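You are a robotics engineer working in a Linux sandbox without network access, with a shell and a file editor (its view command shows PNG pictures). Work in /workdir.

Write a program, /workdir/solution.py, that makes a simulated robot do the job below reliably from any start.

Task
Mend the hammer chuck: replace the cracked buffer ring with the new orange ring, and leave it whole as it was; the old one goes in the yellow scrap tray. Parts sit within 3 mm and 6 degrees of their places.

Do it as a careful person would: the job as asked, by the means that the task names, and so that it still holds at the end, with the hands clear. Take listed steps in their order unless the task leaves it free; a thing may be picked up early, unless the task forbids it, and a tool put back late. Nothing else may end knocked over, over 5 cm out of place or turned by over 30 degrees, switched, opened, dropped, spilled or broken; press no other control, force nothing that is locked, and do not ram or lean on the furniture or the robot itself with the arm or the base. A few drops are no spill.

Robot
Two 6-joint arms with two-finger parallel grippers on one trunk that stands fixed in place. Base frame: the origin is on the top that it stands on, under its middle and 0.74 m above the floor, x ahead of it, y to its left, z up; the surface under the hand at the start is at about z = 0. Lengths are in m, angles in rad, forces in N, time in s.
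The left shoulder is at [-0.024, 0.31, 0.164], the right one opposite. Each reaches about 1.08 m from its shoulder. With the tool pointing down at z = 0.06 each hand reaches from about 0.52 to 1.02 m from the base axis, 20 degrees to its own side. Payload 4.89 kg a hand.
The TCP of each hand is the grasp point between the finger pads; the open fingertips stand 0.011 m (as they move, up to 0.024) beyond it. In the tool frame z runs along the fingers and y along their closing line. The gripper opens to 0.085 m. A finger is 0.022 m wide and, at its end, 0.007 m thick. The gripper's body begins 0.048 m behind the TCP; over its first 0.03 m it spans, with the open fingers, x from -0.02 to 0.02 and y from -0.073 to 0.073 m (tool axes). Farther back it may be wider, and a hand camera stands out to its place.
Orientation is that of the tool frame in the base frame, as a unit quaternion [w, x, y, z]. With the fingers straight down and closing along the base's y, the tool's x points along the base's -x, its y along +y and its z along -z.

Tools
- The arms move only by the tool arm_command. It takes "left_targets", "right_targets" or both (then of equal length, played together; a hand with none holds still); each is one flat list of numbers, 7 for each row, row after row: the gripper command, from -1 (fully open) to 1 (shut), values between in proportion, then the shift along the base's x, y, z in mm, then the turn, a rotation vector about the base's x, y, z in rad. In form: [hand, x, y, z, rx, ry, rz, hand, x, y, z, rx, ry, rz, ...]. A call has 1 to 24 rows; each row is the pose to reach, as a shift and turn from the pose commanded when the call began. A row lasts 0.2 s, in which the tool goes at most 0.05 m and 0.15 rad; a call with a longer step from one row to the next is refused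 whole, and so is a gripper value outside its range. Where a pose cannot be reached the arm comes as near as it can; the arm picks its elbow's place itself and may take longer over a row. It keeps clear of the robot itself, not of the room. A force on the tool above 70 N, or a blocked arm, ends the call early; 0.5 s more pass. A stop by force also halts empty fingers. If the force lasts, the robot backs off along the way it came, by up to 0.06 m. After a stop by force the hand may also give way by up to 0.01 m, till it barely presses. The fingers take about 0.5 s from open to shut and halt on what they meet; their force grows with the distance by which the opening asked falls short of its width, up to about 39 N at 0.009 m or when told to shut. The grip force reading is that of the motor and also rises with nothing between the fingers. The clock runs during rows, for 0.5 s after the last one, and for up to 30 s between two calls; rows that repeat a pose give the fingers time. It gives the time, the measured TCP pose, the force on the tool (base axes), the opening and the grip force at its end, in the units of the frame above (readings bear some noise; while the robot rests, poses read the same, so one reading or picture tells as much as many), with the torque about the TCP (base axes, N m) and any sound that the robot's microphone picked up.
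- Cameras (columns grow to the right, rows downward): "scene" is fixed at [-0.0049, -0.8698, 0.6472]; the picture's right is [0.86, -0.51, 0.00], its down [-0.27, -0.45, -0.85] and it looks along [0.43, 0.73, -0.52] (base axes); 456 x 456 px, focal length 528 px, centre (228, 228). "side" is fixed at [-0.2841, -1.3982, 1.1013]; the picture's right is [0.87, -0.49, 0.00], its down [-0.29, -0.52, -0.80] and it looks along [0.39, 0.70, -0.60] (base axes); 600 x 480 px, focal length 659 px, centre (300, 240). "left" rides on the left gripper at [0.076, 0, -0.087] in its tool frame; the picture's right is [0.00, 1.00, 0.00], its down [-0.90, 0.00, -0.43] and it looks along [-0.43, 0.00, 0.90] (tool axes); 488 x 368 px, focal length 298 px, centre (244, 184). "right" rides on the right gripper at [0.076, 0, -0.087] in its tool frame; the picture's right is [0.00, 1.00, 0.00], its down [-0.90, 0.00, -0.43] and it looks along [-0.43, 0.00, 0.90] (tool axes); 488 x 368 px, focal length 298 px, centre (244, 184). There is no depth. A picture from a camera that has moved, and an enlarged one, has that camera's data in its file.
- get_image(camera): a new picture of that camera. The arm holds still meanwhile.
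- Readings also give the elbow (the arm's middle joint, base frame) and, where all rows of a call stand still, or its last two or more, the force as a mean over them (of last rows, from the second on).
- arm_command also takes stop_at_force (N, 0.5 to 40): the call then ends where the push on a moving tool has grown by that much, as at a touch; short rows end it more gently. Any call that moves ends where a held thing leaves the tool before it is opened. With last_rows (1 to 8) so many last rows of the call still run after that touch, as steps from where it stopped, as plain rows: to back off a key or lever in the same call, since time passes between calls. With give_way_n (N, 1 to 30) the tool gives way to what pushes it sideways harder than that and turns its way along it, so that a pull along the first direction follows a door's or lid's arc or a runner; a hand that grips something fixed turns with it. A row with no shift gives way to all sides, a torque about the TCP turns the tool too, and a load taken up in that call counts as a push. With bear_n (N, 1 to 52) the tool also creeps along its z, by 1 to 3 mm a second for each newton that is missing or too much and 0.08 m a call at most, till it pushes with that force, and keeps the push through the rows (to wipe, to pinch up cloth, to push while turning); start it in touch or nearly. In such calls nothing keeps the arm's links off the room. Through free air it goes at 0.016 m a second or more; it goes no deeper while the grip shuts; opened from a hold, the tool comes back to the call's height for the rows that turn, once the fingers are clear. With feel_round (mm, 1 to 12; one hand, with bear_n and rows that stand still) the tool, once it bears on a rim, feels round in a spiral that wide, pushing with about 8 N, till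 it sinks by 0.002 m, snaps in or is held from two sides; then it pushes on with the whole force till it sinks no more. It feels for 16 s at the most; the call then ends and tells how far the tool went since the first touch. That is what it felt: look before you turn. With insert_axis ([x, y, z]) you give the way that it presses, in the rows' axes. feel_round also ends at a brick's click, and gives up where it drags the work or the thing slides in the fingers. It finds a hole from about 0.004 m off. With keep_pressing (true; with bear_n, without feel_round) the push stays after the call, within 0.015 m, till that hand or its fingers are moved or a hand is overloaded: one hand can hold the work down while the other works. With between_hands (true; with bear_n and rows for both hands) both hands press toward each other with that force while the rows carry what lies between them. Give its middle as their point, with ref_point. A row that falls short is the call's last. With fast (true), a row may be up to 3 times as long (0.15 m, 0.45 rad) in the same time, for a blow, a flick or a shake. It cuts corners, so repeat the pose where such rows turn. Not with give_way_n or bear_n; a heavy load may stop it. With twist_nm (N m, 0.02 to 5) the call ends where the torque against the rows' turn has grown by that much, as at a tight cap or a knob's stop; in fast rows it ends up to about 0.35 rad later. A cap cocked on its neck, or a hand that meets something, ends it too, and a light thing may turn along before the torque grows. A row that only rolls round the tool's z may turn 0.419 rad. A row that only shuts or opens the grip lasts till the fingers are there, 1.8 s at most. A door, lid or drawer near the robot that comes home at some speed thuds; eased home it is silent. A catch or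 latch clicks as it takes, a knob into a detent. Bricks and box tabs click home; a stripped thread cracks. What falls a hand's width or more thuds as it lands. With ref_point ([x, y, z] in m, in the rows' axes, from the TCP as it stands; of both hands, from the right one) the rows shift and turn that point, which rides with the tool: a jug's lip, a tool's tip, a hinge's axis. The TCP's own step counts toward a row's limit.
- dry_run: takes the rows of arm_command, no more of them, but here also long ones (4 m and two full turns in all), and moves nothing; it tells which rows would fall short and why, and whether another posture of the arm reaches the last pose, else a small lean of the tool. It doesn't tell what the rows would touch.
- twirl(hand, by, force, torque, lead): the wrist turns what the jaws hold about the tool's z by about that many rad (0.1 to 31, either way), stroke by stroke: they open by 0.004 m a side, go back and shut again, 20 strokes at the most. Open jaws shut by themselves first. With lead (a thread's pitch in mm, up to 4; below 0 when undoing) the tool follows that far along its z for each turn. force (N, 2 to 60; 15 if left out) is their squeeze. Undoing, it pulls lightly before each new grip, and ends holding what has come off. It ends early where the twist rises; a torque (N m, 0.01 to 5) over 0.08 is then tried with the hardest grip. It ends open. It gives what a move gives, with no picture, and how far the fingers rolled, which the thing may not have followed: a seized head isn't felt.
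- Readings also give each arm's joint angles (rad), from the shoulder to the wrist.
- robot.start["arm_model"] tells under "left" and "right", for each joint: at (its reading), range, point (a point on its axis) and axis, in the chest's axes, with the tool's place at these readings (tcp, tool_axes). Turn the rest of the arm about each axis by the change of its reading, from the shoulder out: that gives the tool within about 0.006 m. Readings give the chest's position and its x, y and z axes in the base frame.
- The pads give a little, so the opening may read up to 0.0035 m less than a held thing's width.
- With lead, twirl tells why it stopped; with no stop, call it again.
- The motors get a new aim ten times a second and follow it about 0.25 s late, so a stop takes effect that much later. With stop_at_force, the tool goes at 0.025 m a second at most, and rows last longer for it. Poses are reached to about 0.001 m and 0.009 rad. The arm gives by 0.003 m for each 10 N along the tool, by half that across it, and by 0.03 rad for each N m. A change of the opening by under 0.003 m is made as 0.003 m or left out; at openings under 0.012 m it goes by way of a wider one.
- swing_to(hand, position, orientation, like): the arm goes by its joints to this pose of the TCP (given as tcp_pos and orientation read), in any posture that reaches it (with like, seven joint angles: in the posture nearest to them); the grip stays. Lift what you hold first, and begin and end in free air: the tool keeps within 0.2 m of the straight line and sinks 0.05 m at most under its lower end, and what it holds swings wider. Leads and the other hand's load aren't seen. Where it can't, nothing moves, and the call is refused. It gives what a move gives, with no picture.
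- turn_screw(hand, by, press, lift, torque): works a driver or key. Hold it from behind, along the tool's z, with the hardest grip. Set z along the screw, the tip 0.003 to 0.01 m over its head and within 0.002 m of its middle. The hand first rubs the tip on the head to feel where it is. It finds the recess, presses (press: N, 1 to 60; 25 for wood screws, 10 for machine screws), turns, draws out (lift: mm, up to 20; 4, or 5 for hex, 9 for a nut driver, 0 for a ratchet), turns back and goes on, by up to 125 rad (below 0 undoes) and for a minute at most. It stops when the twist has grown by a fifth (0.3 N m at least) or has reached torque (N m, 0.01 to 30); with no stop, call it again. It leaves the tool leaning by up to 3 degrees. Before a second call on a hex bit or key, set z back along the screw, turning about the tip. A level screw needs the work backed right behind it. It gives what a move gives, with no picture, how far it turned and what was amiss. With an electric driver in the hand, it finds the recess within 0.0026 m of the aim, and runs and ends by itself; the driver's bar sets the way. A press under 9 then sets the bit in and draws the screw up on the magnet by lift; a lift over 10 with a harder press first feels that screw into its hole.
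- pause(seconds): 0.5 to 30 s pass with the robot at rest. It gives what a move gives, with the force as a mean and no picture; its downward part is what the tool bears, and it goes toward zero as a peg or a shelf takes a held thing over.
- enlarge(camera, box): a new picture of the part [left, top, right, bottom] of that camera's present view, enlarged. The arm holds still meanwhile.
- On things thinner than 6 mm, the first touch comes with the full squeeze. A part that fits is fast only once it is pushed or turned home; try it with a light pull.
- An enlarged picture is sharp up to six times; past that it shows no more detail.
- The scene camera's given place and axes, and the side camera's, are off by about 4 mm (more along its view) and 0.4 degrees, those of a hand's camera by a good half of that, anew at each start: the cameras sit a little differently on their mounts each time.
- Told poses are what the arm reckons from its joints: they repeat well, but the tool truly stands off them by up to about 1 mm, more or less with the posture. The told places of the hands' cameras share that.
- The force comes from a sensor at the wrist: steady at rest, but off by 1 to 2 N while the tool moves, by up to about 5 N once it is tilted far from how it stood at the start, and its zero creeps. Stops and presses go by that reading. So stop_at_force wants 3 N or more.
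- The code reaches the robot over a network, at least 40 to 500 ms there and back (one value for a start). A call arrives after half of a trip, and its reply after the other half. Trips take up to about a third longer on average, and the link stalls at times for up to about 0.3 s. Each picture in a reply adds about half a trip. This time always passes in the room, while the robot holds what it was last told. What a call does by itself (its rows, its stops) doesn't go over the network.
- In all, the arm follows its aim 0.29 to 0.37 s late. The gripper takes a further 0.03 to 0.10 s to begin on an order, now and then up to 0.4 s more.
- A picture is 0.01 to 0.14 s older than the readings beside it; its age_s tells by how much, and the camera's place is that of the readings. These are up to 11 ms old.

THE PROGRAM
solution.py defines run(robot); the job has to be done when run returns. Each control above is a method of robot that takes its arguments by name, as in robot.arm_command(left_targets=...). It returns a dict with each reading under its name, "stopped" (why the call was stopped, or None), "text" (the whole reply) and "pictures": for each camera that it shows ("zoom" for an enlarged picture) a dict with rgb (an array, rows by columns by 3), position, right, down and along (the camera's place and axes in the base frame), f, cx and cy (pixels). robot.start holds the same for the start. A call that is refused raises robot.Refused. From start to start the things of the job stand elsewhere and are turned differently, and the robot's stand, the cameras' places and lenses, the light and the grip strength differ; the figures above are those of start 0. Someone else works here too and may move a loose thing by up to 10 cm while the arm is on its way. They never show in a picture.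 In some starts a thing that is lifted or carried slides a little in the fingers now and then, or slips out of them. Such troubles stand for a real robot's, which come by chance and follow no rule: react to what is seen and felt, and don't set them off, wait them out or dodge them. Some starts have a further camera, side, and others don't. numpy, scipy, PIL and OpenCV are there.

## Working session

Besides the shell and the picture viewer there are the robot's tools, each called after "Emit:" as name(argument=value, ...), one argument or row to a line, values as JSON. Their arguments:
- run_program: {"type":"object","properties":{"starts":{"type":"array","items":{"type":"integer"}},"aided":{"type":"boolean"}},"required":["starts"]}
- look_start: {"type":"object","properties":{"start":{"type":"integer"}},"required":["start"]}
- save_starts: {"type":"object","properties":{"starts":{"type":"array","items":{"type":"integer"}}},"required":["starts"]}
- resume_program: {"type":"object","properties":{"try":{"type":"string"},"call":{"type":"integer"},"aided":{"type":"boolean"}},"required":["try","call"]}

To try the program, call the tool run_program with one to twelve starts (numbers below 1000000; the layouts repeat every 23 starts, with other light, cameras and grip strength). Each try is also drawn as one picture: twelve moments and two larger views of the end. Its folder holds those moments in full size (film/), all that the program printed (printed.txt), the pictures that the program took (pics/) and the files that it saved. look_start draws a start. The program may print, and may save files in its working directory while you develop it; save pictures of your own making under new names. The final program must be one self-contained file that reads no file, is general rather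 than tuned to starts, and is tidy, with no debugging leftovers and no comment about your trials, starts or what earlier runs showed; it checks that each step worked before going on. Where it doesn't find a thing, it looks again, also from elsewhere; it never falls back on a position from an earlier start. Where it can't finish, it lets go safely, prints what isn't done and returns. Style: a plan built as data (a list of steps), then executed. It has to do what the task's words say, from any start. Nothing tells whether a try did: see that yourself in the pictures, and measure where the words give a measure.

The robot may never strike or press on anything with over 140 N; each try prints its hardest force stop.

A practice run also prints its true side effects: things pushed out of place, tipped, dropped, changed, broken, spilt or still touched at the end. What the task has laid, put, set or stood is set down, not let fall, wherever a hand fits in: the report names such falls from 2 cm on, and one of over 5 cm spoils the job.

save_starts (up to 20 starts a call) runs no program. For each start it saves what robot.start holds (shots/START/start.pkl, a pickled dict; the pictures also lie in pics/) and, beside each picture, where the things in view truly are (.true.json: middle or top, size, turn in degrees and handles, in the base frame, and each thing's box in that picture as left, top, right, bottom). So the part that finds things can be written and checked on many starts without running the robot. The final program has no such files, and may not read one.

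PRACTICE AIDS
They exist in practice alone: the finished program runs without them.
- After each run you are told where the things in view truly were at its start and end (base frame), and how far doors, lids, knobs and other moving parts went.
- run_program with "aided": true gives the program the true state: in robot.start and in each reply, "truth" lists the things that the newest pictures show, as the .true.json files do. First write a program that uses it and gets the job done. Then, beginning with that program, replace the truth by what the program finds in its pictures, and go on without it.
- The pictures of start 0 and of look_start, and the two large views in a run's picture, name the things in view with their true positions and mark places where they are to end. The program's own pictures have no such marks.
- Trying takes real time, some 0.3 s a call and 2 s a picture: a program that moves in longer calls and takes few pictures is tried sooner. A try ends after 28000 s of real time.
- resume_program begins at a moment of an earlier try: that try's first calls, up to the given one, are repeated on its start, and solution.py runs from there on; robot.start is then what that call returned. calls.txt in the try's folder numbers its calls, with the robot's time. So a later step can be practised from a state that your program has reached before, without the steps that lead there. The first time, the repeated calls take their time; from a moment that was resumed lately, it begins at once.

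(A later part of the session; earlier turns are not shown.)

```bash
cd /workdir && for d in runs/00[5-9]* runs/011*; do echo == $d; grep -n -B3 -A3 "snap" $d/printed.txt | cut -c1-230 | tail -9; done; sed -n 580,600p runs/013_start3/log.txt | cut -c1-180;  sed -n 474,490p runs/013_start8/log.txt | cut -c1-180
```

```text
== runs/005_start0
== runs/006_start0
== runs/007_start0
== runs/008_start0
== runs/009_start13
== runs/011_start0
   #373 enlarge right
fit [] (379.4 -405.1 165.8) shape 0.80 col 0.82 az1.000 0.0s
look_in_hand [] dust cap hold (-0.6 -0.5 24.4) lean 0.9 w42.7 ERR(0.1 -0.6 1.2) tilt0 0.1s
   #374 t548 r (380.1 -352.9 190.2) F [0.1, 0.3, 0.0] w42.7 gf1.4   
   #375 t549 r (379.3 -353.3 160.2) F [-0.3, 1.0, 0.4] w42.7 gf1.0   
   #376 t550 r (379.3 -354.2 160.6) F [0.0, 0.8, -0.1] w42.7 gf1.4   
   #377 t554 r (379.7 -353.8 133.0) F [-0.8, -2.1, 6.5] w43.7 gf9.5 {'stop_at_force': 10}  
   #378 t556 r (379.7 -353.9 133.1) F [0.0, 0.8, 0.2] w55.9 gf0.1   ['heard: snap']
   #379 t558 r (379.6 -352.5 187.4) F [0.0, 0.8, -0.1] w55.9 gf0.1   
slide_on [] (None, 'right') 0.3s
   #380 t559 r (379.6 -352.5 187.4) F [-0.1, 0.8, -0.2] w19.2 gf0.2   
   #381 t560 r (379.3 -354.8 176.5) F [0.3, 0.9, 0.3] w19.2 gf0.1   
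   #382 t565 r (380.7 -354.2 157.9) F [1.1, 0.5, 2.0] w16.1 gf0.8 {'stop_at_force': 32} stopped in row 18 (right hand): the force on the tool changed by as much as was asked; the 
   #383 t566 r (379.2 -354.3 189.4) F [0.1, 0.8, -0.4] w18.7 gf0.1   
   #384 t568 r (379.2 -354.3 189.4) F [0.2, 0.7, -0.6] w58.1 gf0.0   
press_home ['dust cap'] (False, 'right') 0.0s
   #385 get_image right
   #386 enlarge right
fit [] (379.7 -353.8 1.2) shape 0.78 col 0.98 az1.000 0.1s
fit [] (379.7 -353.8 109.2) shape 0.85 col 0.98 az1.000 0.0s
spot_on_spindle ['dust cap'] True (379.7 -354.2 120.0) az1.00 ERR(-0.3 -0.2 -2.0) tilt0 5 0.2s
   #317 t455 r (392.9 -347.1 189.7) F [1.7, -0.1, 0.2] w42.2 gf2.0   
   #318 t456 r (393.6 -347.5 161.2) F [0.7, -0.2, 0.4] w42.2 gf1.9   
   #319 t457 r (393.8 -347.5 161.3) F [0.6, 0.1, 0.3] w42.2 gf2.6   
   #320 t460 r (393.8 -347.1 132.2) F [0.3, 0.8, 4.0] w43.5 gf5.3 {'stop_at_force': 10}  
   #321 t462 r (393.8 -347.1 132.3) F [-0.3, 0.1, 0.0] w56.3 gf0.0   ['heard: snap']
   #322 t464 r (393.1 -346.1 188.3) F [0.9, 0.2, 1.1] w56.3 gf0.0   
slide_on [] (None, 'right') 0.3s
   #323 t466 r (393.1 -346.1 188.3) F [0.7, 0.2, 1.0] w19.2 gf0.0   
   #324 t467 r (394.6 -346.4 176.0) F [0.7, 0.4, 0.5] w19.2 gf0.0   
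   #325 t471 r (395.7 -346.7 157.8) F [0.6, 1.5, 2.4] w19.2 gf0.0 {'stop_at_force': 32} stopped in row 18 (right hand): the force on the tool changed by as much as was asked; the 
   #326 t472 r (394.3 -347.4 189.0) F [-0.1, 0.0, 0.0] w19.5 gf0.0   
   #327 t474 r (394.3 -347.4 189.0) F [0.3, 0.0, 0.1] w58.2 gf0.1   
press_home ['dust cap'] (False, 'right') 0.0s
   #328 get_image right
   #329 enlarge right
fit [] (394.2 -346.0 1.3) shape 0.72 col 0.96 az1.000 0.1s
fit [] (394.2 -346.0 109.2) shape 0.77 col 0.99 az1.000 0.0s
```

```bash
cd /workdir && grep -rl "snap" runs --include=*.txt | head -20; ls runs/011_start0 runs/008_start0; tail -5 runs/013_start1/calls.txt | cut -c1-200; grep -n "^26[3-6]" runs/013_start1/calls.txt | cut -c1-200
```

```text
runs/010_start34/printed.txt
runs/010_start46/printed.txt
runs/013_start4/log.txt
runs/013_start3/log.txt
runs/010_start2/printed.txt
runs/013_start8/log.txt
runs/012_start0/log.txt
runs/010_start48/printed.txt
runs/013_start1/log.txt
runs/010_start11/printed.txt
runs/008_start0:
calls.txt
film
film.png
pics
printed.txt
solution.py

runs/011_start0:
calls.txt
data0.pkl
film
film.png
pics
printed.txt
solution.py
270 459.5 s arm_command
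271 461.4 s arm_command
272 461.6 s get_image
273 462.0 s enlarge
274 466.4 s arm_command
263:263 441.6 s arm_command
264:264 444.9 s arm_command
265:265 447.5 s arm_command
266:266 449.8 s arm_command
```

```bash
cd /workdir && for s in 2 11 34 46 48; do echo == $s; grep -n -B4 -A4 "snap" runs/010_start$s/printed.txt | cut -c1-200 | tail -10; done; grep -n "def \|snap\|cap" runs/010_start2/solution.py | head -60
```

```text
== 2
33-lifted cap t=160.5 pos=[0.3198, -0.2014, 0.1753] q=[-0.002, 0.002, 1.0, -0.002] F=[0.2, 0.8, 0.0] T=[-0.11, 0.04, -0.03] w=0.0333 gf=30.2 stop=None []
34-over cap t=162.9 pos=[0.4163, -0.1545, 0.1603] q=[-0.002, 0.002, 1.0, 0.003] F=[0.0, 0.2, 0.3] T=[-0.03, 0.02, 0.03] w=0.0381 gf=37.0 stop=None []
35-in cap t=165.4 pos=[0.4169, -0.1551, 0.1338] q=[-0.002, 0.002, 1.0, 0.003] F=[0.2, 0.7, 1.2] T=[-0.1, -0.01, 0.0] w=0.044 gf=36.1 stop=stopped in row 8 (right hand): the force on the tool changed b
36-      {'name': 'black dust cap', 'centre': [0.417, -0.155, 0.122], 'size': [0.044, 0.044, 0.024], 'yaw': -94.0, 'tilt': 0, 'foot_top_z': [0.109, 0.134]}
37:  ** call 116 ['heard: snap']
38:press cap t=167.3 pos=[0.4169, -0.1547, 0.1323] q=[0.0, 0.001, 1.0, 0.003] F=[-5.0, -0.4, 28.3] T=[-0.16, 0.16, 0.04] w=0.044 gf=35.8 stop=None ['heard: snap']
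39-      {'name': 'black dust cap', 'centre': [0.417, -0.155, 0.12], 'size': [0.044, 0.044, 0.024], 'yaw': -94.0, 'tilt': 0, 'foot_top_z': [0.108, 0.132]}
40-{'name': 'hammer nose barrel', 'centre': [0.417, -0.155, 0.064], 'size': [0.092, 0.092, 0.128], 'yaw': -93.0, 'tilt': 0, 'foot_top_z': [0.0, 0.128]}
41-{'name': 'black dust cap', 'centre': [0.417, -0.155, 0.12], 'size': [0.044, 0.044, 0.024], 'yaw': -94.0, 'tilt': 0, 'foot_top_z': [0.108, 0.132]}
42-{'name': 'grey grip sleeve', 'centre': [0.416, -0.155, 0.083], 'size': [0.058, 0.058, 0.05], 'yaw': -94.0, 'tilt': 0, 'foot_top_z': [0.058, 0.108]}
== 11
57-  ** call 115 arm_command 175.8 MOVED bronze stop ring [0.3, -0.196, 0.128] -> [0.299, -0.196, 0.067] tilt 0 yaw -87.0 -82.0
58-in cap t=175.8 pos=[0.2986, -0.1961, 0.1326] q=[0.001, -0.002, 1.0, 0.002] F=[-1.4, -0.7, 5.0] T=[0.04, -0.07, 0.0] w=0.044 gf=24.0 stop=None ['stops so far: 1, the hardest at 70 N']
59-      {'name': 'black dust cap', 'centre': [0.299, -0.196, 0.121], 'size': [0.044, 0.044, 0.024], 'yaw': -88.0, 'tilt': 2, 'foot_top_z': [0.109, 0.134]}
60-  ** call 116 arm_command 177.8 SLID black dust cap [ 0.0004  0.0001 -0.0116] -> [-0.0015 -0.0002 -0.0065] tilt 0 at [0.298, -0.196, 0.12] w 0.044 23.8 None
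61:  ** call 116 ['heard: snap']
62:press cap t=177.8 pos=[0.2995, -0.1958, 0.1265] q=[0.001, -0.001, 1.0, 0.002] F=[-1.2, -2.7, 22.8] T=[-0.06, 0.08, -0.05] w=0.044 gf=23.8 stop=None ['heard: snap', 'stops so far: 1, the hardest at 
63-      {'name': 'black dust cap', 'centre': [0.298, -0.196, 0.12], 'size': [0.044, 0.044, 0.024], 'yaw': -88.0, 'tilt': 0, 'foot_top_z': [0.108, 0.132]}
64-{'name': 'hammer nose barrel', 'centre': [0.298, -0.196, 0.064], 'size': [0.092, 0.092, 0.128], 'yaw': -88.0, 'tilt': 0, 'foot_top_z': [0.0, 0.128]}
65-{'name': 'black dust cap', 'centre': [0.298, -0.196, 0.12], 'size': [0.044, 0.044, 0.024], 'yaw': -88.0, 'tilt': 0, 'foot_top_z': [0.108, 0.132]}
66-{'name': 'grey grip sleeve', 'centre': [0.341, -0.305, 0.025], 'size': [0.058, 0.058, 0.05], 'yaw': -70.0, 'tilt': 0, 'foot_top_z': [0.0, 0.05]}
== 34
45-over cap t=188.8 pos=[0.2985, -0.1956, 0.1594] q=[0.001, 0.0, 1.0, -0.001] F=[0.6, -0.2, -0.4] T=[0.03, 0.08, 0.01] w=0.0436 gf=28.2 stop=None ['stops so far: 1, the hardest at 70 N']
46-in cap t=191.5 pos=[0.2987, -0.1958, 0.1341] q=[0.001, 0.0, 1.0, -0.001] F=[1.2, 0.6, 1.2] T=[-0.07, 0.14, 0.02] w=0.044 gf=28.5 stop=stopped in row 8 (right hand): the force on the tool changed by
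47-      {'name': 'black dust cap', 'centre': [0.299, -0.196, 0.122], 'size': [0.044, 0.044, 0.024], 'yaw': -86.0, 'tilt': 0, 'foot_top_z': [0.109, 0.134]}
48-  ** call 116 arm_command 193.7 SLID black dust cap [ 0.0003 -0.0002 -0.0121] -> [-0.0002 -0.0004 -0.0096] tilt 0 at [0.299, -0.196, 0.12] w 0.044 28.2 None
49:  ** call 116 ['heard: snap']
50:press cap t=193.7 pos=[0.2992, -0.1956, 0.1296] q=[0.003, 0.001, 1.0, -0.001] F=[-3.4, -2.0, 21.4] T=[-0.13, 0.21, -0.05] w=0.044 gf=28.2 stop=None ['heard: snap', 'stops so far: 1, the hardest at 
51-      {'name': 'black dust cap', 'centre': [0.299, -0.196, 0.12], 'size': [0.044, 0.044, 0.024], 'yaw': -86.0, 'tilt': 0, 'foot_top_z': [0.108, 0.132]}
52-{'name': 'hammer nose barrel', 'centre': [0.299, -0.196, 0.064], 'size': [0.092, 0.092, 0.128], 'yaw': -88.0, 'tilt': 0, 'foot_top_z': [0.0, 0.128]}
53-{'name': 'black dust cap', 'centre': [0.299, -0.196, 0.12], 'size': [0.044, 0.044, 0.024], 'yaw': -86.0, 'tilt': 0, 'foot_top_z': [0.108, 0.132]}
54-{'name': 'grey grip sleeve', 'centre': [0.299, -0.196, 0.075], 'size': [0.058, 0.058, 0.05], 'yaw': -86.0, 'tilt': 0, 'foot_top_z': [0.05, 0.1]}
== 46
36-lifted cap t=170.4 pos=[0.2902, -0.1598, 0.1746] q=[-0.003, 0.0, 1.0, -0.004] F=[0.9, -1.1, -0.8] T=[0.16, 0.12, 0.0] w=0.0333 gf=29.7 stop=None []
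37-over cap t=173.1 pos=[0.3941, -0.1454, 0.1596] q=[0.001, 0.0, 1.0, 0.003] F=[1.6, 0.4, 0.4] T=[-0.06, 0.19, 0.01] w=0.0387 gf=36.1 stop=None []
38-in cap t=175.7 pos=[0.3946, -0.1452, 0.1334] q=[0.001, 0.0, 1.0, 0.003] F=[0.4, 0.5, 2.3] T=[-0.08, 0.06, -0.01] w=0.0435 gf=35.1 stop=stopped in row 8 (right hand): the force on the tool changed b
39-      {'name': 'black dust cap', 'centre': [0.394, -0.145, 0.122], 'size': [0.044, 0.044, 0.024], 'yaw': -64.0, 'tilt': 0, 'foot_top_z': [0.109, 0.134]}
40:  ** call 116 ['heard: snap']
41:press cap t=177.7 pos=[0.395, -0.1451, 0.1315] q=[0.003, -0.001, 1.0, 0.003] F=[-3.3, 0.0, 27.6] T=[-0.18, 0.18, 0.07] w=0.0435 gf=35.0 stop=None ['heard: snap']
42-      {'name': 'black dust cap', 'centre': [0.394, -0.145, 0.12], 'size': [0.044, 0.044, 0.024], 'yaw': -65.0, 'tilt': 0, 'foot_top_z': [0.108, 0.132]}
43-{'name': 'hammer nose barrel', 'centre': [0.394, -0.145, 0.064], 'size': [0.092, 0.092, 0.128], 'yaw': -63.0, 'tilt': 0, 'foot_top_z': [0.0, 0.128]}
44-{'name': 'black dust cap', 'centre': [0.394, -0.145, 0.12], 'size': [0.044, 0.044, 0.024], 'yaw': -65.0, 'tilt': 0, 'foot_top_z': [0.108, 0.132]}
45-{'name': 'grey grip sleeve', 'centre': [0.394, -0.145, 0.075], 'size': [0.058, 0.058, 0.05], 'yaw': -62.0, 'tilt': 0, 'foot_top_z': [0.05, 0.1]}
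== 48
38-over cap t=188.8 pos=[0.4169, -0.1556, 0.16] q=[-0.001, 0.0, 1.0, 0.001] F=[0.2, 0.4, 0.4] T=[-0.07, 0.01, 0.0] w=0.0367 gf=34.6 stop=None []
39-  ** call 115 arm_command 191.6 SLID black dust cap [ 0.0001 -0.0004 -0.013 ] -> [-0.0001  0.0005 -0.0111] tilt 0 at [0.417, -0.155, 0.122] w 0.0436 33.6 stopped in row 8 (right hand): the force on
40-in cap t=191.6 pos=[0.4171, -0.1555, 0.1331] q=[-0.001, 0.0, 1.0, 0.0] F=[0.2, 0.4, 1.3] T=[-0.05, 0.0, 0.0] w=0.0436 gf=33.6 stop=stopped in row 8 (right hand): the force on the tool changed by as
41-      {'name': 'black dust cap', 'centre': [0.417, -0.155, 0.122], 'size': [0.044, 0.044, 0.024], 'yaw': -95.0, 'tilt': 0, 'foot_top_z': [0.109, 0.134]}
42:  ** call 116 ['heard: snap']
43:press cap t=193.7 pos=[0.4172, -0.155, 0.131] q=[0.001, -0.001, 1.0, 0.0] F=[-5.9, -2.9, 26.4] T=[-0.07, 0.14, 0.06] w=0.0436 gf=33.8 stop=None ['heard: snap']
44-      {'name': 'black dust cap', 'centre': [0.417, -0.155, 0.12], 'size': [0.044, 0.044, 0.024], 'yaw': -95.0, 'tilt': 0, 'foot_top_z': [0.108, 0.132]}
45-{'name': 'hammer nose barrel', 'centre': [0.417, -0.155, 0.064], 'size': [0.092, 0.092, 0.128], 'yaw': -93.0, 'tilt': 0, 'foot_top_z': [0.0, 0.128]}
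46-{'name': 'black dust cap', 'centre': [0.417, -0.155, 0.12], 'size': [0.044, 0.044, 0.024], 'yaw': -95.0, 'tilt': 0, 'foot_top_z': [0.108, 0.132]}
47-{'name': 'grey grip sleeve', 'centre': [0.417, -0.155, 0.083], 'size': [0.058, 0.058, 0.05], 'yaw': -94.0, 'tilt': 0, 'foot_top_z': [0.058, 0.108]}
3:def down(yaw):
6:    def __init__(s,robot):
8:    def pos(s,h): return np.array(s.r[h+'_tcp_pos'])
9:    def rot(s,h):
11:    def show(s,h,tag=''):
13:    def rows(s,h,rows,**kw):
15:    def shift(s,h,d,rv=(0,0,0),step=0.04,g=None,**kw):
23:    def go(s,h,p,R=None,**kw):
26:    def jaws(s,h,w,n=2):
28:    def truth(s,r=None):
31:    def tell(s,r=None):
33:            if any(k in n for k in('barrel','ring','sleeve','cap','washer','collar')) and 'gear' not in n and 'bearing' not in n and 'capac' not in n: print('   ',{k:v for k,v in t.items() if k!='box'})
34:def zoomat(robot,cam,P,half):
39:N=dict(barrel='hammer nose barrel',cap='black dust cap',sleeve='grey grip sleeve',stop='bronze stop ring',old='cracked buffer ring',new='orange ring',tray='yellow scrap tray')
40:SEAT=dict(cap=.108,sleeve=.058,stop=.076,old=.062,new=.062); H=dict(cap=.024,sleeve=.05,stop=.009,old=.014,new=.014)
41:GZ=dict(cap=.0245,sleeve=.035,stop=.023,old=.0235,new=.0235); D=dict(cap=.044,sleeve=.058,stop=.047,old=.048,new=.048)
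44:    def __init__(s,robot): s.robot=robot; s.start=robot.start; s.T={}; s.n=0; s.held=None; s.rel=None; s.h='right'; s.note(robot.start,'start'); s.last=robot.start
45:    def note(s,r,name):
56:    def __getattr__(s,name):
58:        def w(**k):
61:def run(robot):
66:    def look(): robot.get_image(camera=h)
67:    def pick(k):
73:    def free(k):
75:    def put(k,xy,z=0):
77:    def mount(k):
82:        if k=='cap':
87:    for k in('cap','sleeve','stop'):
92:    for k in('new','stop','sleeve','cap'): pick(k); mount(k)
```

```bash
cd /workdir && sed -n 67,92p runs/010_start2/solution.py | cut -c1-260; echo; sed -n '/discard/,+0p' runs/013_start4/log.txt; grep -n "bring\|TROUBLE" runs/013_start4/log.txt | cut -c1-150
```

```text
    def pick(k):
        g.go(h,[*g.pos(h)[:2],0.2]); g.go(h,[*P(k if N[k] in robot.T else 'barrel')[:2],0.2],down(0)); g.jaws(h,D[k]+0.02,1); look()
        p=P(k); g.go(h,[*p[:2],0.2],down(0)); g.go(h,[*p[:2],p[2]-H[k]/2+GZ[k]],down(0))
        g.jaws(h,0.0468 if k in('old','new') else 0,3); g.show(h,'grip '+k); robot.held=N[k]; robot.rel=None
        g.shift(h,[0,0,0.005],step=0.005)
        g.go(h,[*p[:2],0.15+GZ[k]],step=0.01); g.show(h,'lifted '+k)
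    def free(k):
        g.jaws(h,D[k]+0.014,2); robot.held=None; g.go(h,[*g.pos(h)[:2],0.2],step=0.03)
    def put(k,xy,z=0):
        g.go(h,[*xy,0.15+GZ[k]],down(0)); g.go(h,[*xy,z+GZ[k]+0.008],down(0)); g.shift(h,[0,0,-0.012],step=0.002,stop_at_force=4); g.show(h,'set '+k); free(k)
    def mount(k):
        c=P('barrel'); g.go(h,[*c[:2],0.15+GZ[k]],down(0)); look(); c=P('barrel')
        off=P(k)-g.pos(h); z=-off[2]+H[k]/2
        g.go(h,[*(c[:2]-off[:2]),0.134+z],down(0)); g.show(h,'over '+k)
        g.shift(h,[0,0,SEAT[k]-0.134-0.002],step=0.004,stop_at_force=6); g.show(h,'in '+k); print('     ',robot.T[N[k]])
        if k=='cap':
            g.shift(h,[0,0,-0.012],step=0.002,stop_at_force=30); g.show(h,'press '+k); print('     ',robot.T[N[k]])
        free(k)
    obst=[P(k)[:2] for k in('barrel','new')]+[P('tray')[:2]+d for d in([0,.03],[0,-.03])]
    spots={}
    for k in('cap','sleeve','stop'):
        c=[(np.hypot(*(np.array([x,y])-P('barrel')[:2])),x,y) for x in np.arange(.2,.46,.01) for y in np.arange(-.46,P('barrel')[1]+0.05,.01) if np.hypot(x-.06,y+.42)>.285 and min(np.hypot(*(o-[x,y])) for o in obst)>.105]
        spots[k]=np.array(min(c)[1:]); obst.append(spots[k])
    for k in spots: pick(k); put(k,spots[k])
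    pick('old'); put('old',P('tray')[:2],0.004)
    for k in('new','stop','sleeve','cap'): pick(k); mount(k)

discard [] (None, 'left') 0.7s
94:bring ['dust cap', 'bench'] (None, 'left') 2.2s
131:bring ['grip sleeve', 'bench'] (None, 'left') 1.0s
169:bring ['stop ring', 'bench'] (None, 'left') 0.7s
216:bring ['cracked ring', 'tray'] (None, 'left') 1.3s
270:bring ['orange ring', 'spindle'] (None, 'left') 1.4s
316:bring ['stop ring', 'spindle'] (None, 'left') 1.0s
339:pick ['grip sleeve'] TROUBLE it is no longer under the hand
392:bring ['grip sleeve', 'spindle'] (None, 'left') 4.3s
446:bring ['dust cap', 'spindle'] (None, 'left') 1.5s
```

```bash
cd /workdir && sed -n 170,216p runs/013_start4/log.txt | cut -c1-190; echo ...; sed -n 317,352p runs/013_start4/log.txt | cut -c1-190
```

```text
take_over [] (None, 'left') 0.0s
   #122 t180 l (210.7 -219.8 190.1) F [0.1, 0.6, -0.3] w61.9 gf0.1   
choose ['cracked ring'] (289.4 -410.4 85.5) yaw -1.05 tilt (0.0 -0.0 0.0) 0.0s
   #124 t183 l (289.0 -411.0 189.8) F [0.0, 0.5, 0.3] w61.9 gf0.0   
   #125 get_image left
   #126 enlarge left
fit [] (289.7 -410.6 -0.5) shape 0.83 col 1.00 az1.000 0.0s
fit [] (289.7 -410.6 61.8) shape 0.77 col 0.97 az1.000 0.0s
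spot_on_spindle ['cracked ring'] True (289.6 -410.5 69.0) az1.00 ERR(-1.4 -0.5 0.0) tilt0 2 0.1s
   #127 t184 l (289.8 -410.5 190.1) F [-0.1, 0.5, 0.0] w61.9 gf0.1   
   #128 t190 l (289.6 -410.5 104.6) F [0.1, 0.5, 0.5] w61.9 gf0.0 {'stop_at_force': 7}  
   #129 t192 l (289.6 -410.7 85.9) F [-0.3, 0.3, 0.5] w61.9 gf0.2 {'stop_at_force': 7}  
   #130 t193 l (290.0 -410.6 86.1) F [1.7, 0.7, 0.9] w48.0 gf2.2   
   #131 t199 l (289.6 -410.3 173.8) F [0.2, 0.7, -0.6] w47.5 gf1.4 {'stop_at_force': 25}  
   #132 t200 l (290.4 -410.9 189.8) F [0.3, 0.6, -0.2] w47.5 gf1.3 {'stop_at_force': 25}  
   #133 t202 l (290.5 -410.9 189.9) F [-0.3, 0.3, -0.2] w47.5 gf1.4   
   #134 get_image left
   #135 enlarge left
fit [] (289.5 -410.7 159.0) shape 0.85 col 0.84 az1.000 0.1s
look_in_hand [] cracked ring hold (0.6 -1.0 30.9) lean -0.6 w47.5 ERR(1.0 -1.2 -1.0) tilt2 0.1s
pick ['cracked ring'] (None, 'left') 0.3s
choose ['cracked ring', 'tray'] (432.0 -463.0 40.4) yaw -3.14 tilt (-15.8 -6.7 0.0) 0.0s
   #137 t207 l (356.5 -393.0 189.9) F [-0.3, 0.5, 0.3] w47.5 gf1.1   
   #138 get_image left
   #139 enlarge left
fit [] (413.7 -468.6 -0.4) shape 0.64 col 0.71 az1.000 0.0s
spot ['tray'] True (413.7 -468.5 15.0) az1.00 ERR(-7.3 1.5 -0.0) tilt0 1 0.3s
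choose ['cracked ring', 'tray'] (411.1 -464.2 39.6) yaw -3.14 tilt (-12.8 -5.1 0.0) 0.0s
   #141 t209 l (338.4 -399.1 189.8) F [1.0, 0.8, 0.2] w47.5 gf0.6   
   #142 get_image left
   #143 enlarge left
fit [] (416.5 -471.0 -1.3) shape 0.60 col 0.64 az1.000 0.0s
spot ['tray'] True (416.5 -470.6 15.0) az1.00 ERR(-4.5 -0.6 -0.0) tilt0 1 0.3s
   #144 t212 l (382.4 -385.0 190.2) F [-0.1, 0.1, -0.3] w47.5 gf0.7   
   #145 t217 l (408.3 -451.7 108.0) F [-0.5, 0.8, 1.4] w47.3 gf0.0 {'stop_at_force': 8}  
   #146 t219 l (413.7 -466.7 89.7) F [0.1, 0.3, 0.5] w47.3 gf0.0 {'stop_at_force': 8}  
   #147 t224 l (413.5 -466.7 46.8) F [-0.1, 0.1, 1.0] w47.3 gf0.0 {'stop_at_force': 4}  
   #148 t226 l (414.2 -466.0 44.9) F [0.0, 0.4, 3.0] w47.3 gf0.3 {'stop_at_force': 4} stopped in row 4 (left hand): the force on the tool changed by as much as was asked; the c 
   #149 t227 l (414.1 -465.7 44.3) F [-0.2, 0.0, 1.8] w55.9 gf0.0   
   #150 t229 l (414.0 -465.8 100.1) F [0.2, 0.1, -0.1] w55.9 gf0.0   
   #151 t233 l (381.7 -383.5 189.5) F [0.0, 0.1, -0.2] w55.9 gf0.0   
discard [] (None, 'left') 0.7s
   #152 get_image left
   #153 enlarge left
fit [] (424.5 -461.5 3.8) shape 0.83 col 0.57 az1.000 0.0s
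spot ['cracked ring'] True (424.5 -461.4 11.0) az1.00 ERR(-0.5 -0.4 0.0) tilt180 1 0.1s
bring ['cracked ring', 'tray'] (None, 'left') 1.3s
...
take_over [] (None, 'left') 0.0s
   #218 t324 l (289.4 -411.2 186.8) F [0.1, 0.2, -0.3] w72.0 gf0.1   
choose ['grip sleeve'] (189.9 -316.0 35.0) yaw -2.88 tilt (0.0 -0.0 0.0) 0.1s
   #220 t327 l (190.7 -315.3 189.1) F [0.7, 0.1, -0.3] w72.0 gf0.0   
   #221 get_image left
   #222 enlarge left
fit [] (190.0 -316.2 0.2) shape 0.90 col 0.96 az1.000 0.0s
spot ['grip sleeve'] True (190.0 -316.2 25.0) az1.00 ERR(-1.0 -0.2 0.0) tilt0 3 0.4s
   #223 t333 l (189.3 -316.6 85.7) F [0.2, 0.3, 0.5] w72.0 gf0.0 {'stop_at_force': 7}  
   #224 get_image left
   #225 enlarge left
fit [] (187.6 -301.9 29.4) shape 0.09 col 0.59 az0.000 0.0s
fit [] (187.6 -302.0 30.8) shape 0.10 col 0.52 az-0.014 0.0s
fit [] (189.3 -302.0 33.0) shape 0.03 col 0.51 az0.232 0.0s
fit [] (188.8 -302.0 31.8) shape 0.04 col 0.53 az0.198 0.0s
fit [] (187.6 -302.4 31.3) shape 0.11 col 0.54 az-0.026 0.0s
fit [] (188.6 -302.4 38.4) shape 0.05 col 0.33 az-0.283 0.0s
fit [] (189.5 -304.0 41.1) shape 0.04 col 0.29 az-0.251 0.0s
spot ['grip sleeve'] False (190.0 -316.2 25.0) az1.00 ERR(-62.0 -23.2 0.0) tilt0 3 0.4s
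   #226 enlarge left
fit [] (250.4 -292.9 0.3) shape 0.76 col 0.96 az1.000 0.0s
spot ['grip sleeve'] True (250.4 -292.9 25.0) az1.00 ERR(-1.6 0.1 0.0) tilt0 3 0.3s
pick ['grip sleeve'] TROUBLE it is no longer under the hand
   #227 t338 l (189.5 -316.4 189.7) F [-0.3, 0.6, -0.6] w72.0 gf0.0   
   #228 get_image left
   #229 enlarge left
fit [] (250.5 -292.9 0.6) shape 0.88 col 0.98 az1.000 0.0s
spot ['grip sleeve'] True (250.5 -292.9 25.0) az1.00 ERR(-1.5 0.1 0.0) tilt0 3 0.3s
take_over [] (None, 'left') 0.0s
   #230 t340 l (189.5 -316.5 189.6) F [-0.1, 0.5, -0.6] w72.0 gf0.0   
choose ['grip sleeve'] (250.5 -292.9 35.0) yaw -2.09 tilt (0.0 -0.0 0.0) 0.1s
   #232 t343 l (250.6 -292.8 190.8) F [-0.7, 0.2, 0.1] w72.0 gf0.0   
   #233 get_image left
   #234 enlarge left
fit [] (250.7 -292.9 0.0) shape 0.91 col 0.94 az1.000 0.0s
spot ['grip sleeve'] True (250.7 -292.9 25.0) az1.00 ERR(-1.3 0.1 0.0) tilt0 3 0.4s
```

```bash
cd /workdir && awk '/bring \[.stop ring., .bench/{f=1} f{print} /bring \[.cracked ring/{exit}' runs/013_start3/log.txt | grep -v "^fit\|get_image\|enlarge" | cut -c1-170 | head -70
```

```text
bring ['stop ring', 'bench'] (None, 'right') 0.7s
take_over [] (None, 'right') 0.0s
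   #135 t185 r (455.9 -461.0 190.5) F [-0.4, 0.1, -0.3] w61.7 gf0.0   
choose ['cracked ring'] (380.0 -354.7 85.5) yaw 1.57 tilt (0.0 -0.0 0.0) 0.0s
   #137 t187 r (380.0 -354.6 189.8) F [-0.3, -0.1, 0.0] w61.7 gf0.0   
spot_on_spindle ['cracked ring'] True (379.6 -354.6 69.0) az1.00 ERR(-0.4 0.4 0.0) tilt0 2 0.1s
   #140 t189 r (378.8 -355.0 190.0) F [0.1, 0.2, -0.4] w61.7 gf0.0   
   #141 t194 r (380.1 -354.4 105.2) F [0.1, 0.1, 0.0] w61.7 gf0.0 {'stop_at_force': 7}  
   #142 t196 r (379.2 -355.2 85.1) F [-0.3, 0.3, 0.1] w61.7 gf0.1 {'stop_at_force': 7}  
   #143 t198 r (379.5 -355.2 85.2) F [1.8, 0.2, 0.6] w47.5 gf2.8   
   #144 t203 r (379.6 -354.5 170.6) F [-0.4, 0.3, -0.7] w47.3 gf0.2 {'stop_at_force': 25}  
   #145 t205 r (379.9 -355.3 189.7) F [-0.4, 0.0, -0.5] w47.3 gf1.2 {'stop_at_force': 25}  
   #146 t206 r (380.0 -355.5 190.7) F [-0.5, 0.3, -0.8] w47.3 gf1.8   
look_in_hand [] cracked ring hold (0.4 0.4 28.2) lean -1.1 w47.3 ERR(0.8 0.3 -0.5) tilt0 0.1s
pick ['cracked ring'] (None, 'right') 0.3s
choose ['cracked ring', 'tray'] (174.2 -612.4 36.0) yaw -1.45 tilt (8.9 5.3 -0.0) 0.0s
   #150 t212 r (243.3 -632.8 190.3) F [0.2, 0.4, -0.2] w46.8 gf0.0   ['heard: thud']
   #151 t214 r (179.7 -661.5 189.6) F [-0.1, 0.3, -0.3] w46.8 gf0.1   
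spot ['tray'] True (168.9 -599.5 15.0) az1.00 ERR(-0.1 -1.5 0.0) tilt0 1 0.3s
choose ['cracked ring', 'tray'] (170.5 -603.0 36.0) yaw -1.46 tilt (8.8 5.4 -0.0) 0.0s
   #155 t216 r (176.3 -653.3 189.9) F [0.2, 0.4, 0.2] w46.8 gf0.1   
spot ['tray'] True (168.7 -597.2 15.0) az1.00 ERR(-0.3 0.8 -0.0) tilt0 1 0.3s
   #158 t218 r (178.5 -614.0 189.9) F [-0.3, 0.1, 0.0] w46.8 gf0.1   
   #159 t223 r (170.2 -601.2 86.5) F [-0.4, 0.0, 0.1] w46.8 gf0.1 {'stop_at_force': 8}  
   #160 t228 r (170.3 -600.8 42.5) F [-0.6, -0.4, 0.8] w46.8 gf0.1 {'stop_at_force': 4}  
   #161 t230 r (170.4 -600.6 31.7) F [-0.9, -0.2, -0.1] w46.8 gf0.1 {'stop_at_force': 4}  
   #162 t232 r (170.4 -600.6 31.7) F [-0.8, -0.1, 0.1] w55.7 gf0.1   
   #163 t236 r (170.7 -600.1 189.8) F [-0.2, -0.1, -0.4] w55.7 gf0.0   
   #164 t237 r (179.7 -616.4 189.9) F [-0.1, 0.3, 0.1] w55.7 gf0.0   
discard [] (None, 'right') 0.8s
spot ['cracked ring'] False (168.8 -597.1 10.9) az0.98 ERR(-152.2 -63.1 -4.1) tilt159 1 0.0s
spot ['cracked ring'] True (321.0 -532.7 14.6) az0.93 ERR(0.0 1.3 -0.4) tilt159 1 0.5s
take_over [] (None, 'right') 0.0s
   #168 t240 r (179.6 -616.4 189.8) F [-0.2, 0.5, 0.2] w61.7 gf0.0   
choose ['cracked ring'] (321.0 -532.7 31.1) yaw 0.12 tilt (0.0 -0.0 0.0) 0.0s
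   #170 t244 r (321.2 -532.6 190.0) F [-0.4, -0.1, 0.0] w61.7 gf0.1   
spot ['cracked ring'] True (320.6 -533.2 14.4) az0.94 ERR(-0.4 0.8 -0.6) tilt159 1 0.5s
   #173 t250 r (320.7 -533.5 81.4) F [-0.1, 0.0, 0.4] w61.7 gf0.1 {'stop_at_force': 7}  
spot ['cracked ring'] True (320.9 -533.3 14.3) az0.94 ERR(-0.1 0.7 -0.7) tilt159 1 0.5s
   #176 t252 r (320.7 -533.6 80.4) F [-0.1, 0.0, 0.3] w61.7 gf0.0   
   #177 t255 r (320.8 -533.1 31.3) F [-0.5, 0.0, -0.1] w61.7 gf0.1 {'stop_at_force': 7}  
   #178 t257 r (320.8 -533.2 31.3) F [-0.3, 0.3, 0.2] w47.3 gf0.8   
   #179 t261 r (320.5 -533.4 189.6) F [0.2, 0.2, -0.5] w46.8 gf0.2   
   #180 t262 r (320.5 -533.2 189.5) F [-0.1, 0.3, -0.5] w46.8 gf0.8   
look_in_hand [] cracked ring hold (-2.5 0.7 22.8) lean 21.2 w46.8 ERR(0.6 0.6 -0.3) tilt159 0.1s
pick ['cracked ring'] (None, 'right') 1.2s
choose ['cracked ring'] (485.9 -305.7 25.0) yaw 0.00 tilt (-0.0 21.2 0.0) 0.0s
   #184 t266 r (536.3 -304.8 190.7) F [0.1, 0.0, -0.6] w46.8 gf0.4   
confirm [] True 0.0s
   #186 t268 r (486.2 -306.2 190.0) F [0.1, 0.1, -0.1] w46.8 gf0.6   
   #187 t274 r (485.5 -305.2 79.6) F [-0.3, 0.2, 0.5] w46.8 gf0.3 {'stop_at_force': 8}  
   #188 t275 r (485.8 -306.2 74.8) F [-0.4, 0.0, 0.2] w46.8 gf0.8 {'stop_at_force': 8}  
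   #189 t280 r (486.2 -305.8 31.4) F [-0.3, -0.2, 0.0] w46.8 gf0.7 {'stop_at_force': 4}  
   #190 t282 r (486.0 -305.7 24.4) F [-1.0, 0.1, 0.9] w47.3 gf1.5 {'stop_at_force': 4} stopped in row 5 (right hand): the force on the tool changed by as much as was aske
   #191 t283 r (486.0 -305.7 24.4) F [-0.8, 0.4, 0.3] w60.0 gf0.0   
   #192 t288 r (485.7 -305.3 190.1) F [-0.4, -0.1, -0.2] w60.0 gf0.1   
   #193 t289 r (486.3 -305.8 189.6) F [-0.3, 0.3, -0.1] w60.0 gf0.0   
set_aside [] (None, 'right') 0.1s
spot ['cracked ring'] True (479.6 -304.8 7.0) az1.00 ERR(-0.4 1.2 0.0) tilt180 1 0.1s
take_over [] (None, 'right') 0.0s
   #196 t291 r (486.3 -305.8 189.7) F [-0.3, 0.6, -0.1] w63.1 gf0.1   
choose ['cracked ring'] (479.6 -304.8 23.5) yaw -0.26 tilt (0.0 -0.0 0.0) 0.1s
   #198 t293 r (479.4 -304.7 189.8) F [0.3, 0.4, 0.3] w63.1 gf0.2   
spot ['cracked ring'] True (479.5 -304.8 7.0) az1.00 ERR(-0.5 1.2 0.0) tilt180 1 0.1s
   #201 t299 r (479.6 -304.9 83.1) F [-0.1, 0.1, 0.5] w63.1 gf0.0 {'stop_at_force': 7}  
   #202 t300 r (479.5 -305.0 73.4) F [-0.2, 0.2, -0.1] w63.1 gf0.2 {'stop_at_force': 7}  
spot ['cracked ring'] True (480.0 -304.8 7.0) az1.00 ERR(-0.0 1.2 0.0) tilt180 1 0.1s
   #205 t302 r (479.5 -304.9 73.3) F [-0.1, 0.2, -0.1] w63.1 gf0.1   
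   #206 t305 r (480.7 -304.7 24.3) F [0.1, 0.2, 0.1] w63.1 gf0.1 {'stop_at_force': 7}  
   #207 t306 r (480.7 -304.7 24.3) F [0.4, 0.1, 0.0] w47.3 gf0.8   
```

```bash
cd /workdir && awk '/bring \[.stop ring., .bench/{f=1} f{print} /bring \[.orange ring/{exit}' runs/013_start5/log.txt | grep -v "^fit\|get_image\|enlarge" | cut -c1-150 | head -130
```

```text
bring ['stop ring', 'bench'] (None, 'right') 0.7s
take_over [] (None, 'right') 0.0s
   #119 t177 r (350.0 -454.6 189.9) F [-0.3, -0.7, -0.8] w61.9 gf0.2   
choose ['cracked ring'] (427.8 -355.9 85.5) yaw 1.05 tilt (0.0 -0.0 0.0) 0.0s
   #121 t180 r (427.3 -355.8 190.1) F [-0.4, -0.6, -0.2] w61.9 gf0.0   
spot_on_spindle ['cracked ring'] True (427.5 -355.9 69.0) az1.00 ERR(-0.5 0.1 0.0) tilt0 2 0.1s
   #124 t181 r (427.2 -355.9 190.1) F [-0.3, -0.7, -0.1] w61.9 gf0.0   
   #125 t187 r (427.8 -355.9 105.1) F [-0.1, -0.5, 0.2] w61.9 gf0.0 {'stop_at_force': 7}  
   #126 t188 r (427.8 -355.9 85.7) F [-0.3, 0.1, -0.4] w61.9 gf0.1 {'stop_at_force': 7}  
   #127 t190 r (428.0 -356.0 84.6) F [1.0, -1.0, 0.8] w47.6 gf2.0   
   #128 t195 r (427.5 -356.0 171.0) F [-0.8, -0.6, -0.5] w47.3 gf1.0 {'stop_at_force': 25}  
   #129 t197 r (427.9 -356.3 190.3) F [-0.2, -0.1, -0.3] w47.3 gf1.3 {'stop_at_force': 25}  
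look_in_hand [] cracked ring hold (0.7 0.5 29.6) lean -1.4 w47.3 ERR(0.9 0.5 -1.6) tilt0 0.1s
pick ['cracked ring'] (None, 'right') 0.3s
choose ['cracked ring', 'tray'] (468.7 -526.1 34.2) yaw 0.01 tilt (-0.0 -0.0 0.0) 0.0s
   #133 t201 r (518.7 -525.7 189.8) F [-0.8, 0.3, -0.6] w46.8 gf0.1   ['heard: thud']
spot ['tray'] True (470.1 -519.3 15.0) az1.00 ERR(-0.9 0.7 -0.0) tilt0 1 0.3s
choose ['cracked ring', 'tray'] (470.7 -519.8 34.2) yaw 0.00 tilt (-0.0 -0.0 0.0) 0.0s
   #137 t203 r (520.5 -519.3 189.7) F [-0.3, -0.3, -0.1] w46.8 gf0.1   
spot ['tray'] True (470.2 -519.1 15.0) az1.00 ERR(-0.8 0.9 -0.0) tilt0 1 0.4s
   #140 t205 r (471.2 -520.2 190.6) F [0.1, 0.3, -0.6] w46.8 gf0.1   
   #141 t210 r (470.7 -519.3 83.8) F [-0.2, -0.2, -0.2] w46.8 gf0.0 {'stop_at_force': 8}  
   #142 t216 r (471.1 -519.5 40.7) F [-0.3, -0.1, -0.1] w46.8 gf0.0 {'stop_at_force': 4}  
   #143 t218 r (470.6 -519.7 29.9) F [-0.2, -0.5, 0.1] w46.8 gf0.1 {'stop_at_force': 4}  
   #144 t219 r (470.6 -519.7 29.9) F [-0.1, -0.6, 0.0] w56.0 gf0.1   
   #145 t224 r (470.7 -519.2 189.3) F [-0.2, -0.2, -0.4] w56.0 gf0.1   
discard [] (None, 'right') 0.8s
spot ['cracked ring'] False (470.1 -519.2 7.2) az1.00 ERR(-0.9 -109.2 -4.8) tilt167 1 0.0s
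spot ['cracked ring'] True (470.2 -409.7 11.9) az0.97 ERR(-0.8 0.3 -0.1) tilt167 1 0.5s
spot ['cracked ring'] True (470.2 -409.4 11.9) az0.97 ERR(-0.8 0.6 -0.1) tilt167 1 0.5s
take_over [] (None, 'right') 0.0s
   #151 t227 r (470.7 -519.3 189.2) F [-0.2, -0.3, -0.5] w61.9 gf0.0   
choose ['cracked ring'] (470.2 -409.4 28.4) yaw 2.23 tilt (0.0 -0.0 0.0) 0.0s
   #153 t232 r (470.8 -410.0 190.5) F [-0.2, -0.8, -0.3] w61.9 gf0.1   
spot ['cracked ring'] True (469.8 -410.0 11.5) az0.98 ERR(-1.2 0.0 -0.5) tilt167 1 0.5s
   #156 t238 r (469.3 -409.3 82.6) F [0.4, -0.5, 0.0] w61.9 gf0.0 {'stop_at_force': 7}  
   #157 t239 r (469.9 -410.7 78.3) F [-0.2, -0.5, -0.1] w61.9 gf0.1 {'stop_at_force': 7}  
spot ['cracked ring'] True (470.2 -409.8 11.7) az0.98 ERR(-0.8 0.2 -0.3) tilt167 1 0.5s
   #160 t241 r (470.4 -409.7 78.3) F [-0.4, -0.7, -0.2] w61.9 gf0.0   
   #161 t245 r (470.4 -410.1 27.6) F [0.4, -0.3, 0.0] w61.9 gf0.1 {'stop_at_force': 7}  
   #162 t246 r (470.5 -410.1 27.6) F [0.0, -0.3, 0.3] w47.3 gf1.6   
   #163 t250 r (470.1 -409.4 190.3) F [-0.3, -0.5, -0.9] w47.3 gf1.3   
look_in_hand [] cracked ring hold (-0.8 0.2 21.7) lean 12.7 w47.3 ERR(0.4 -0.4 -0.4) tilt167 0.1s
pick ['cracked ring'] (None, 'right') 1.2s
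choose ['cracked ring', 'tray'] (471.0 -519.2 30.7) yaw 0.01 tilt (0.0 -0.0 0.0) 0.0s
   #167 t256 r (520.8 -519.3 189.7) F [-0.6, -0.1, -0.3] w47.3 gf0.7   
spot ['tray'] True (469.9 -519.2 15.0) az1.00 ERR(-1.1 0.8 -0.0) tilt0 1 0.3s
   #170 t258 r (471.6 -518.9 190.3) F [0.2, -0.2, -0.4] w47.3 gf0.8   
   #171 t264 r (470.2 -519.1 80.4) F [-0.4, -0.4, -0.5] w47.3 gf1.2 {'stop_at_force': 8}  
   #172 t269 r (470.6 -519.4 37.7) F [0.5, -0.3, 0.2] w47.3 gf1.0 {'stop_at_force': 4}  
   #173 t271 r (470.6 -519.1 25.5) F [-0.4, -0.7, 0.7] w47.3 gf1.0 {'stop_at_force': 4}  
   #174 t272 r (470.6 -519.1 25.4) F [-0.2, -0.9, 0.1] w56.3 gf0.1   
   #175 t277 r (470.5 -519.2 190.4) F [0.0, -0.2, -0.9] w56.3 gf0.1   
discard [] (None, 'right') 0.4s
spot ['cracked ring'] True (469.9 -518.5 11.0) az1.00 ERR(-1.1 0.5 0.0) tilt180 1 0.1s
bring ['cracked ring', 'tray'] (None, 'right') 4.5s
take_over [] (None, 'right') 0.0s
   #178 t279 r (470.5 -519.2 190.2) F [0.0, -0.3, -0.8] w62.4 gf0.0   
choose ['orange ring'] (261.7 -435.3 24.8) yaw 0.00 tilt (-0.0 17.2 0.0) 0.0s
   #180 t281 r (289.9 -437.5 189.4) F [0.1, -0.8, -0.1] w62.4 gf0.0   
spot ['orange ring'] True (260.2 -428.2 7.0) az1.00 ERR(-0.8 0.8 0.0) tilt0 1 0.1s
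choose ['orange ring'] (265.0 -428.2 24.8) yaw 0.00 tilt (-0.0 17.2 0.0) 0.0s
   #184 t283 r (289.7 -429.6 190.8) F [-0.2, -0.8, 0.1] w62.4 gf0.0   
spot ['orange ring'] True (259.8 -428.1 7.0) az1.00 ERR(-1.2 0.9 0.0) tilt0 1 0.1s
   #187 t289 r (266.9 -427.7 84.3) F [-0.3, -0.6, 0.7] w62.4 gf0.1 {'stop_at_force': 7}  
   #188 t290 r (264.4 -427.7 74.6) F [-0.1, -1.2, 0.2] w62.4 gf0.0 {'stop_at_force': 7}  
spot ['orange ring'] True (259.7 -428.9 7.0) az1.00 ERR(-1.3 0.1 0.0) tilt0 1 0.1s
   #191 t292 r (264.0 -428.8 74.7) F [0.0, -0.8, 0.3] w62.4 gf0.1   
   #192 t295 r (265.1 -429.0 24.7) F [-0.2, -0.4, 0.5] w62.4 gf0.2 {'stop_at_force': 7}  
   #193 t297 r (265.1 -429.0 24.8) F [0.0, -0.3, 0.8] w47.6 gf0.9   
   #194 t301 r (264.8 -429.4 190.2) F [-0.1, -1.3, -0.7] w47.6 gf1.0   
   #195 t303 r (289.9 -430.0 190.2) F [-0.5, -0.7, -0.5] w47.6 gf0.8   
look_in_hand [] orange ring hold (-2.6 -0.1 25.6) lean 17.1 w47.6 ERR(0.6 -0.1 -0.3) tilt17 0.1s
pick ['orange ring'] (None, 'right') 0.6s
choose ['orange ring', 'barrel'] (427.5 -355.9 85.5) yaw 0.00 tilt (0.0 -0.0 0.0) 0.0s
   #199 t306 r (478.2 -356.1 189.9) F [-0.5, -0.8, -0.1] w47.6 gf0.8   
spot ['barrel'] True (427.5 -355.7 64.0) az1.00 ERR(-0.5 0.3 0.0) tilt0 1 0.1s
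look_in_hand [] orange ring hold (-2.6 -0.0 25.7) lean 17.3 w47.6 ERR(1.3 -0.1 0.1) tilt17 0.1s
slide_on [] TROUBLE it sits crooked in the fingers
choose ['orange ring'] (350.2 -170.0 25.3) yaw 0.00 tilt (-0.0 17.3 0.0) 0.0s
   #205 t309 r (399.5 -169.9 190.0) F [0.1, -0.9, -0.6] w47.6 gf0.4   
confirm [] True 0.0s
   #207 t311 r (350.2 -170.1 189.6) F [0.4, -0.8, -0.6] w47.6 gf1.0   
   #208 t316 r (350.7 -169.9 80.4) F [-0.2, -1.3, 0.2] w47.6 gf1.1 {'stop_at_force': 8}  
   #209 t318 r (349.9 -169.7 75.1) F [-0.1, -1.1, 0.3] w47.6 gf1.3 {'stop_at_force': 8}  
   #210 t323 r (350.3 -170.1 33.2) F [0.3, -0.9, -0.3] w47.6 gf1.4 {'stop_at_force': 4}  
   #211 t325 r (350.1 -169.7 23.6) F [0.2, -0.6, 0.7] w47.6 gf0.7 {'stop_at_force': 4} stopped in row 6 (right hand): the force on the tool changed by
   #212 t326 r (350.1 -169.7 23.5) F [0.3, -0.7, 0.6] w60.5 gf0.2   
   #213 t330 r (350.0 -169.9 190.2) F [0.0, -0.7, -0.3] w60.5 gf0.2   
   #214 t332 r (350.7 -169.8 190.3) F [-0.1, -0.8, -0.7] w60.5 gf0.0   
set_aside [] (None, 'right') 0.1s
spot ['orange ring'] True (345.2 -169.1 7.0) az1.00 ERR(-0.8 0.9 0.0) tilt0 1 0.1s
take_over [] (None, 'right') 0.0s
   #217 t334 r (350.7 -169.8 190.3) F [0.1, -0.6, -0.5] w60.5 gf0.0   
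choose ['orange ring'] (345.2 -169.1 23.5) yaw 0.26 tilt (0.0 -0.0 0.0) 0.1s
   #219 t336 r (344.7 -168.9 189.3) F [0.2, -0.7, -0.4] w60.5 gf0.0   
spot ['orange ring'] True (344.9 -169.3 7.0) az1.00 ERR(-1.1 0.7 0.0) tilt0 1 0.1s
   #222 t342 r (344.9 -169.7 83.7) F [0.2, -0.3, 0.3] w60.5 gf0.0 {'stop_at_force': 7}  
   #223 t343 r (345.0 -168.8 73.5) F [0.6, -0.6, 0.1] w60.5 gf0.0 {'stop_at_force': 7}  
spot ['orange ring'] True (345.0 -169.9 7.0) az1.00 ERR(-1.0 0.1 0.0) tilt0 1 0.1s
   #226 t344 r (344.9 -170.0 73.3) F [0.2, -0.6, 0.1] w60.5 gf0.0   
   #227 t348 r (345.5 -169.7 23.2) F [0.0, -0.3, -0.3] w60.5 gf0.0 {'stop_at_force': 7}  
   #228 t349 r (345.5 -169.7 23.2) F [0.1, -0.2, -0.7] w47.6 gf1.0   
   #229 t354 r (344.7 -170.1 190.3) F [0.3, 0.1, -1.1] w47.6 gf0.6   
look_in_hand [] orange ring hold (1.1 0.0 22.5) lean -1.0 w47.6 ERR(1.2 -0.1 -0.8) tilt0 0.1s
pick ['orange ring'] (None, 'right') 0.5s
choose ['orange ring', 'barrel'] (427.5 -355.7 85.5) yaw 0.26 tilt (0.0 -0.0 0.0) 0.0s
   #233 t357 r (476.4 -342.4 189.6) F [0.1, 0.0, -0.2] w47.6 gf0.3   
spot ['barrel'] True (427.6 -355.8 64.0) az1.00 ERR(-0.4 0.2 0.0) tilt0 1 0.1s
look_in_hand [] orange ring hold (1.1 0.5 22.7) lean -0.8 w47.6 ERR(0.8 0.0 -0.9) tilt1 0.1s
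   #238 t359 r (428.7 -355.8 189.5) F [0.8, -0.5, -0.6] w47.6 gf0.8   
   #239 t361 r (429.3 -356.1 160.1) F [0.3, -0.4, 0.0] w47.6 gf0.9   
   #240 t362 r (428.8 -355.9 158.2) F [0.0, -0.7, -0.4] w47.6 gf0.5   
   #241 t367 r (428.6 -356.1 100.6) F [-0.2, 0.0, 0.3] w47.3 gf17.2 {'stop_at_force': 6} stopped in row 22 (right hand): the force on the tool changed
slide_on [] TROUBLE it does not slide onto the spindle
   #242 t368 r (428.5 -356.1 113.8) F [-0.1, -0.4, -0.8] w47.6 gf0.0  stopped in row 2 (right hand): the held thing left the tool; the commanded pose 
   #243 t370 r (428.2 -355.9 190.3) F [-0.3, -0.6, -0.9] w47.6 gf0.0   
choose ['orange ring'] (345.9 -170.3 22.8) yaw 0.26 tilt (0.2 -0.8 0.0) 0.0s
   #245 t373 r (394.9 -157.6 189.4) F [0.5, -0.8, -0.4] w47.6 gf0.0   
confirm [] True 0.0s
   #247 t375 r (345.8 -170.0 190.3) F [0.5, -0.5, -0.4] w47.6 gf0.0   
   #248 t380 r (345.8 -170.5 82.4) F [0.3, -0.6, -0.2] w47.6 gf0.1 {'stop_at_force': 8}  
   #249 t382 r (345.6 -170.5 72.7) F [0.5, -0.1, -0.3] w47.6 gf0.1 {'stop_at_force': 8}  
   #250 t387 r (346.4 -170.1 30.9) F [0.0, -0.6, 0.5] w47.6 gf0.0 {'stop_at_force': 4}  
   #251 t389 r (345.4 -170.2 21.3) F [0.0, 0.1, -0.4] w47.6 gf0.0 {'stop_at_force': 4} stopped in row 6 (right hand): the force on the tool changed by
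   #252 t390 r (345.4 -170.2 21.2) F [-0.1, 0.1, -0.5] w60.5 gf0.0   
   #253 t395 r (344.9 -170.5 189.6) F [0.3, -0.5, -1.1] w60.5 gf0.1   
   #254 t396 r (346.4 -169.7 190.6) F [0.1, -0.7, -0.5] w60.5 gf0.0   
set_aside [] (None, 'right') 0.1s
spot ['orange ring'] False (344.6 -169.9 5.6) az1.00 ERR(-84.4 186.1 -119.4) tilt9 1 0.0s
```

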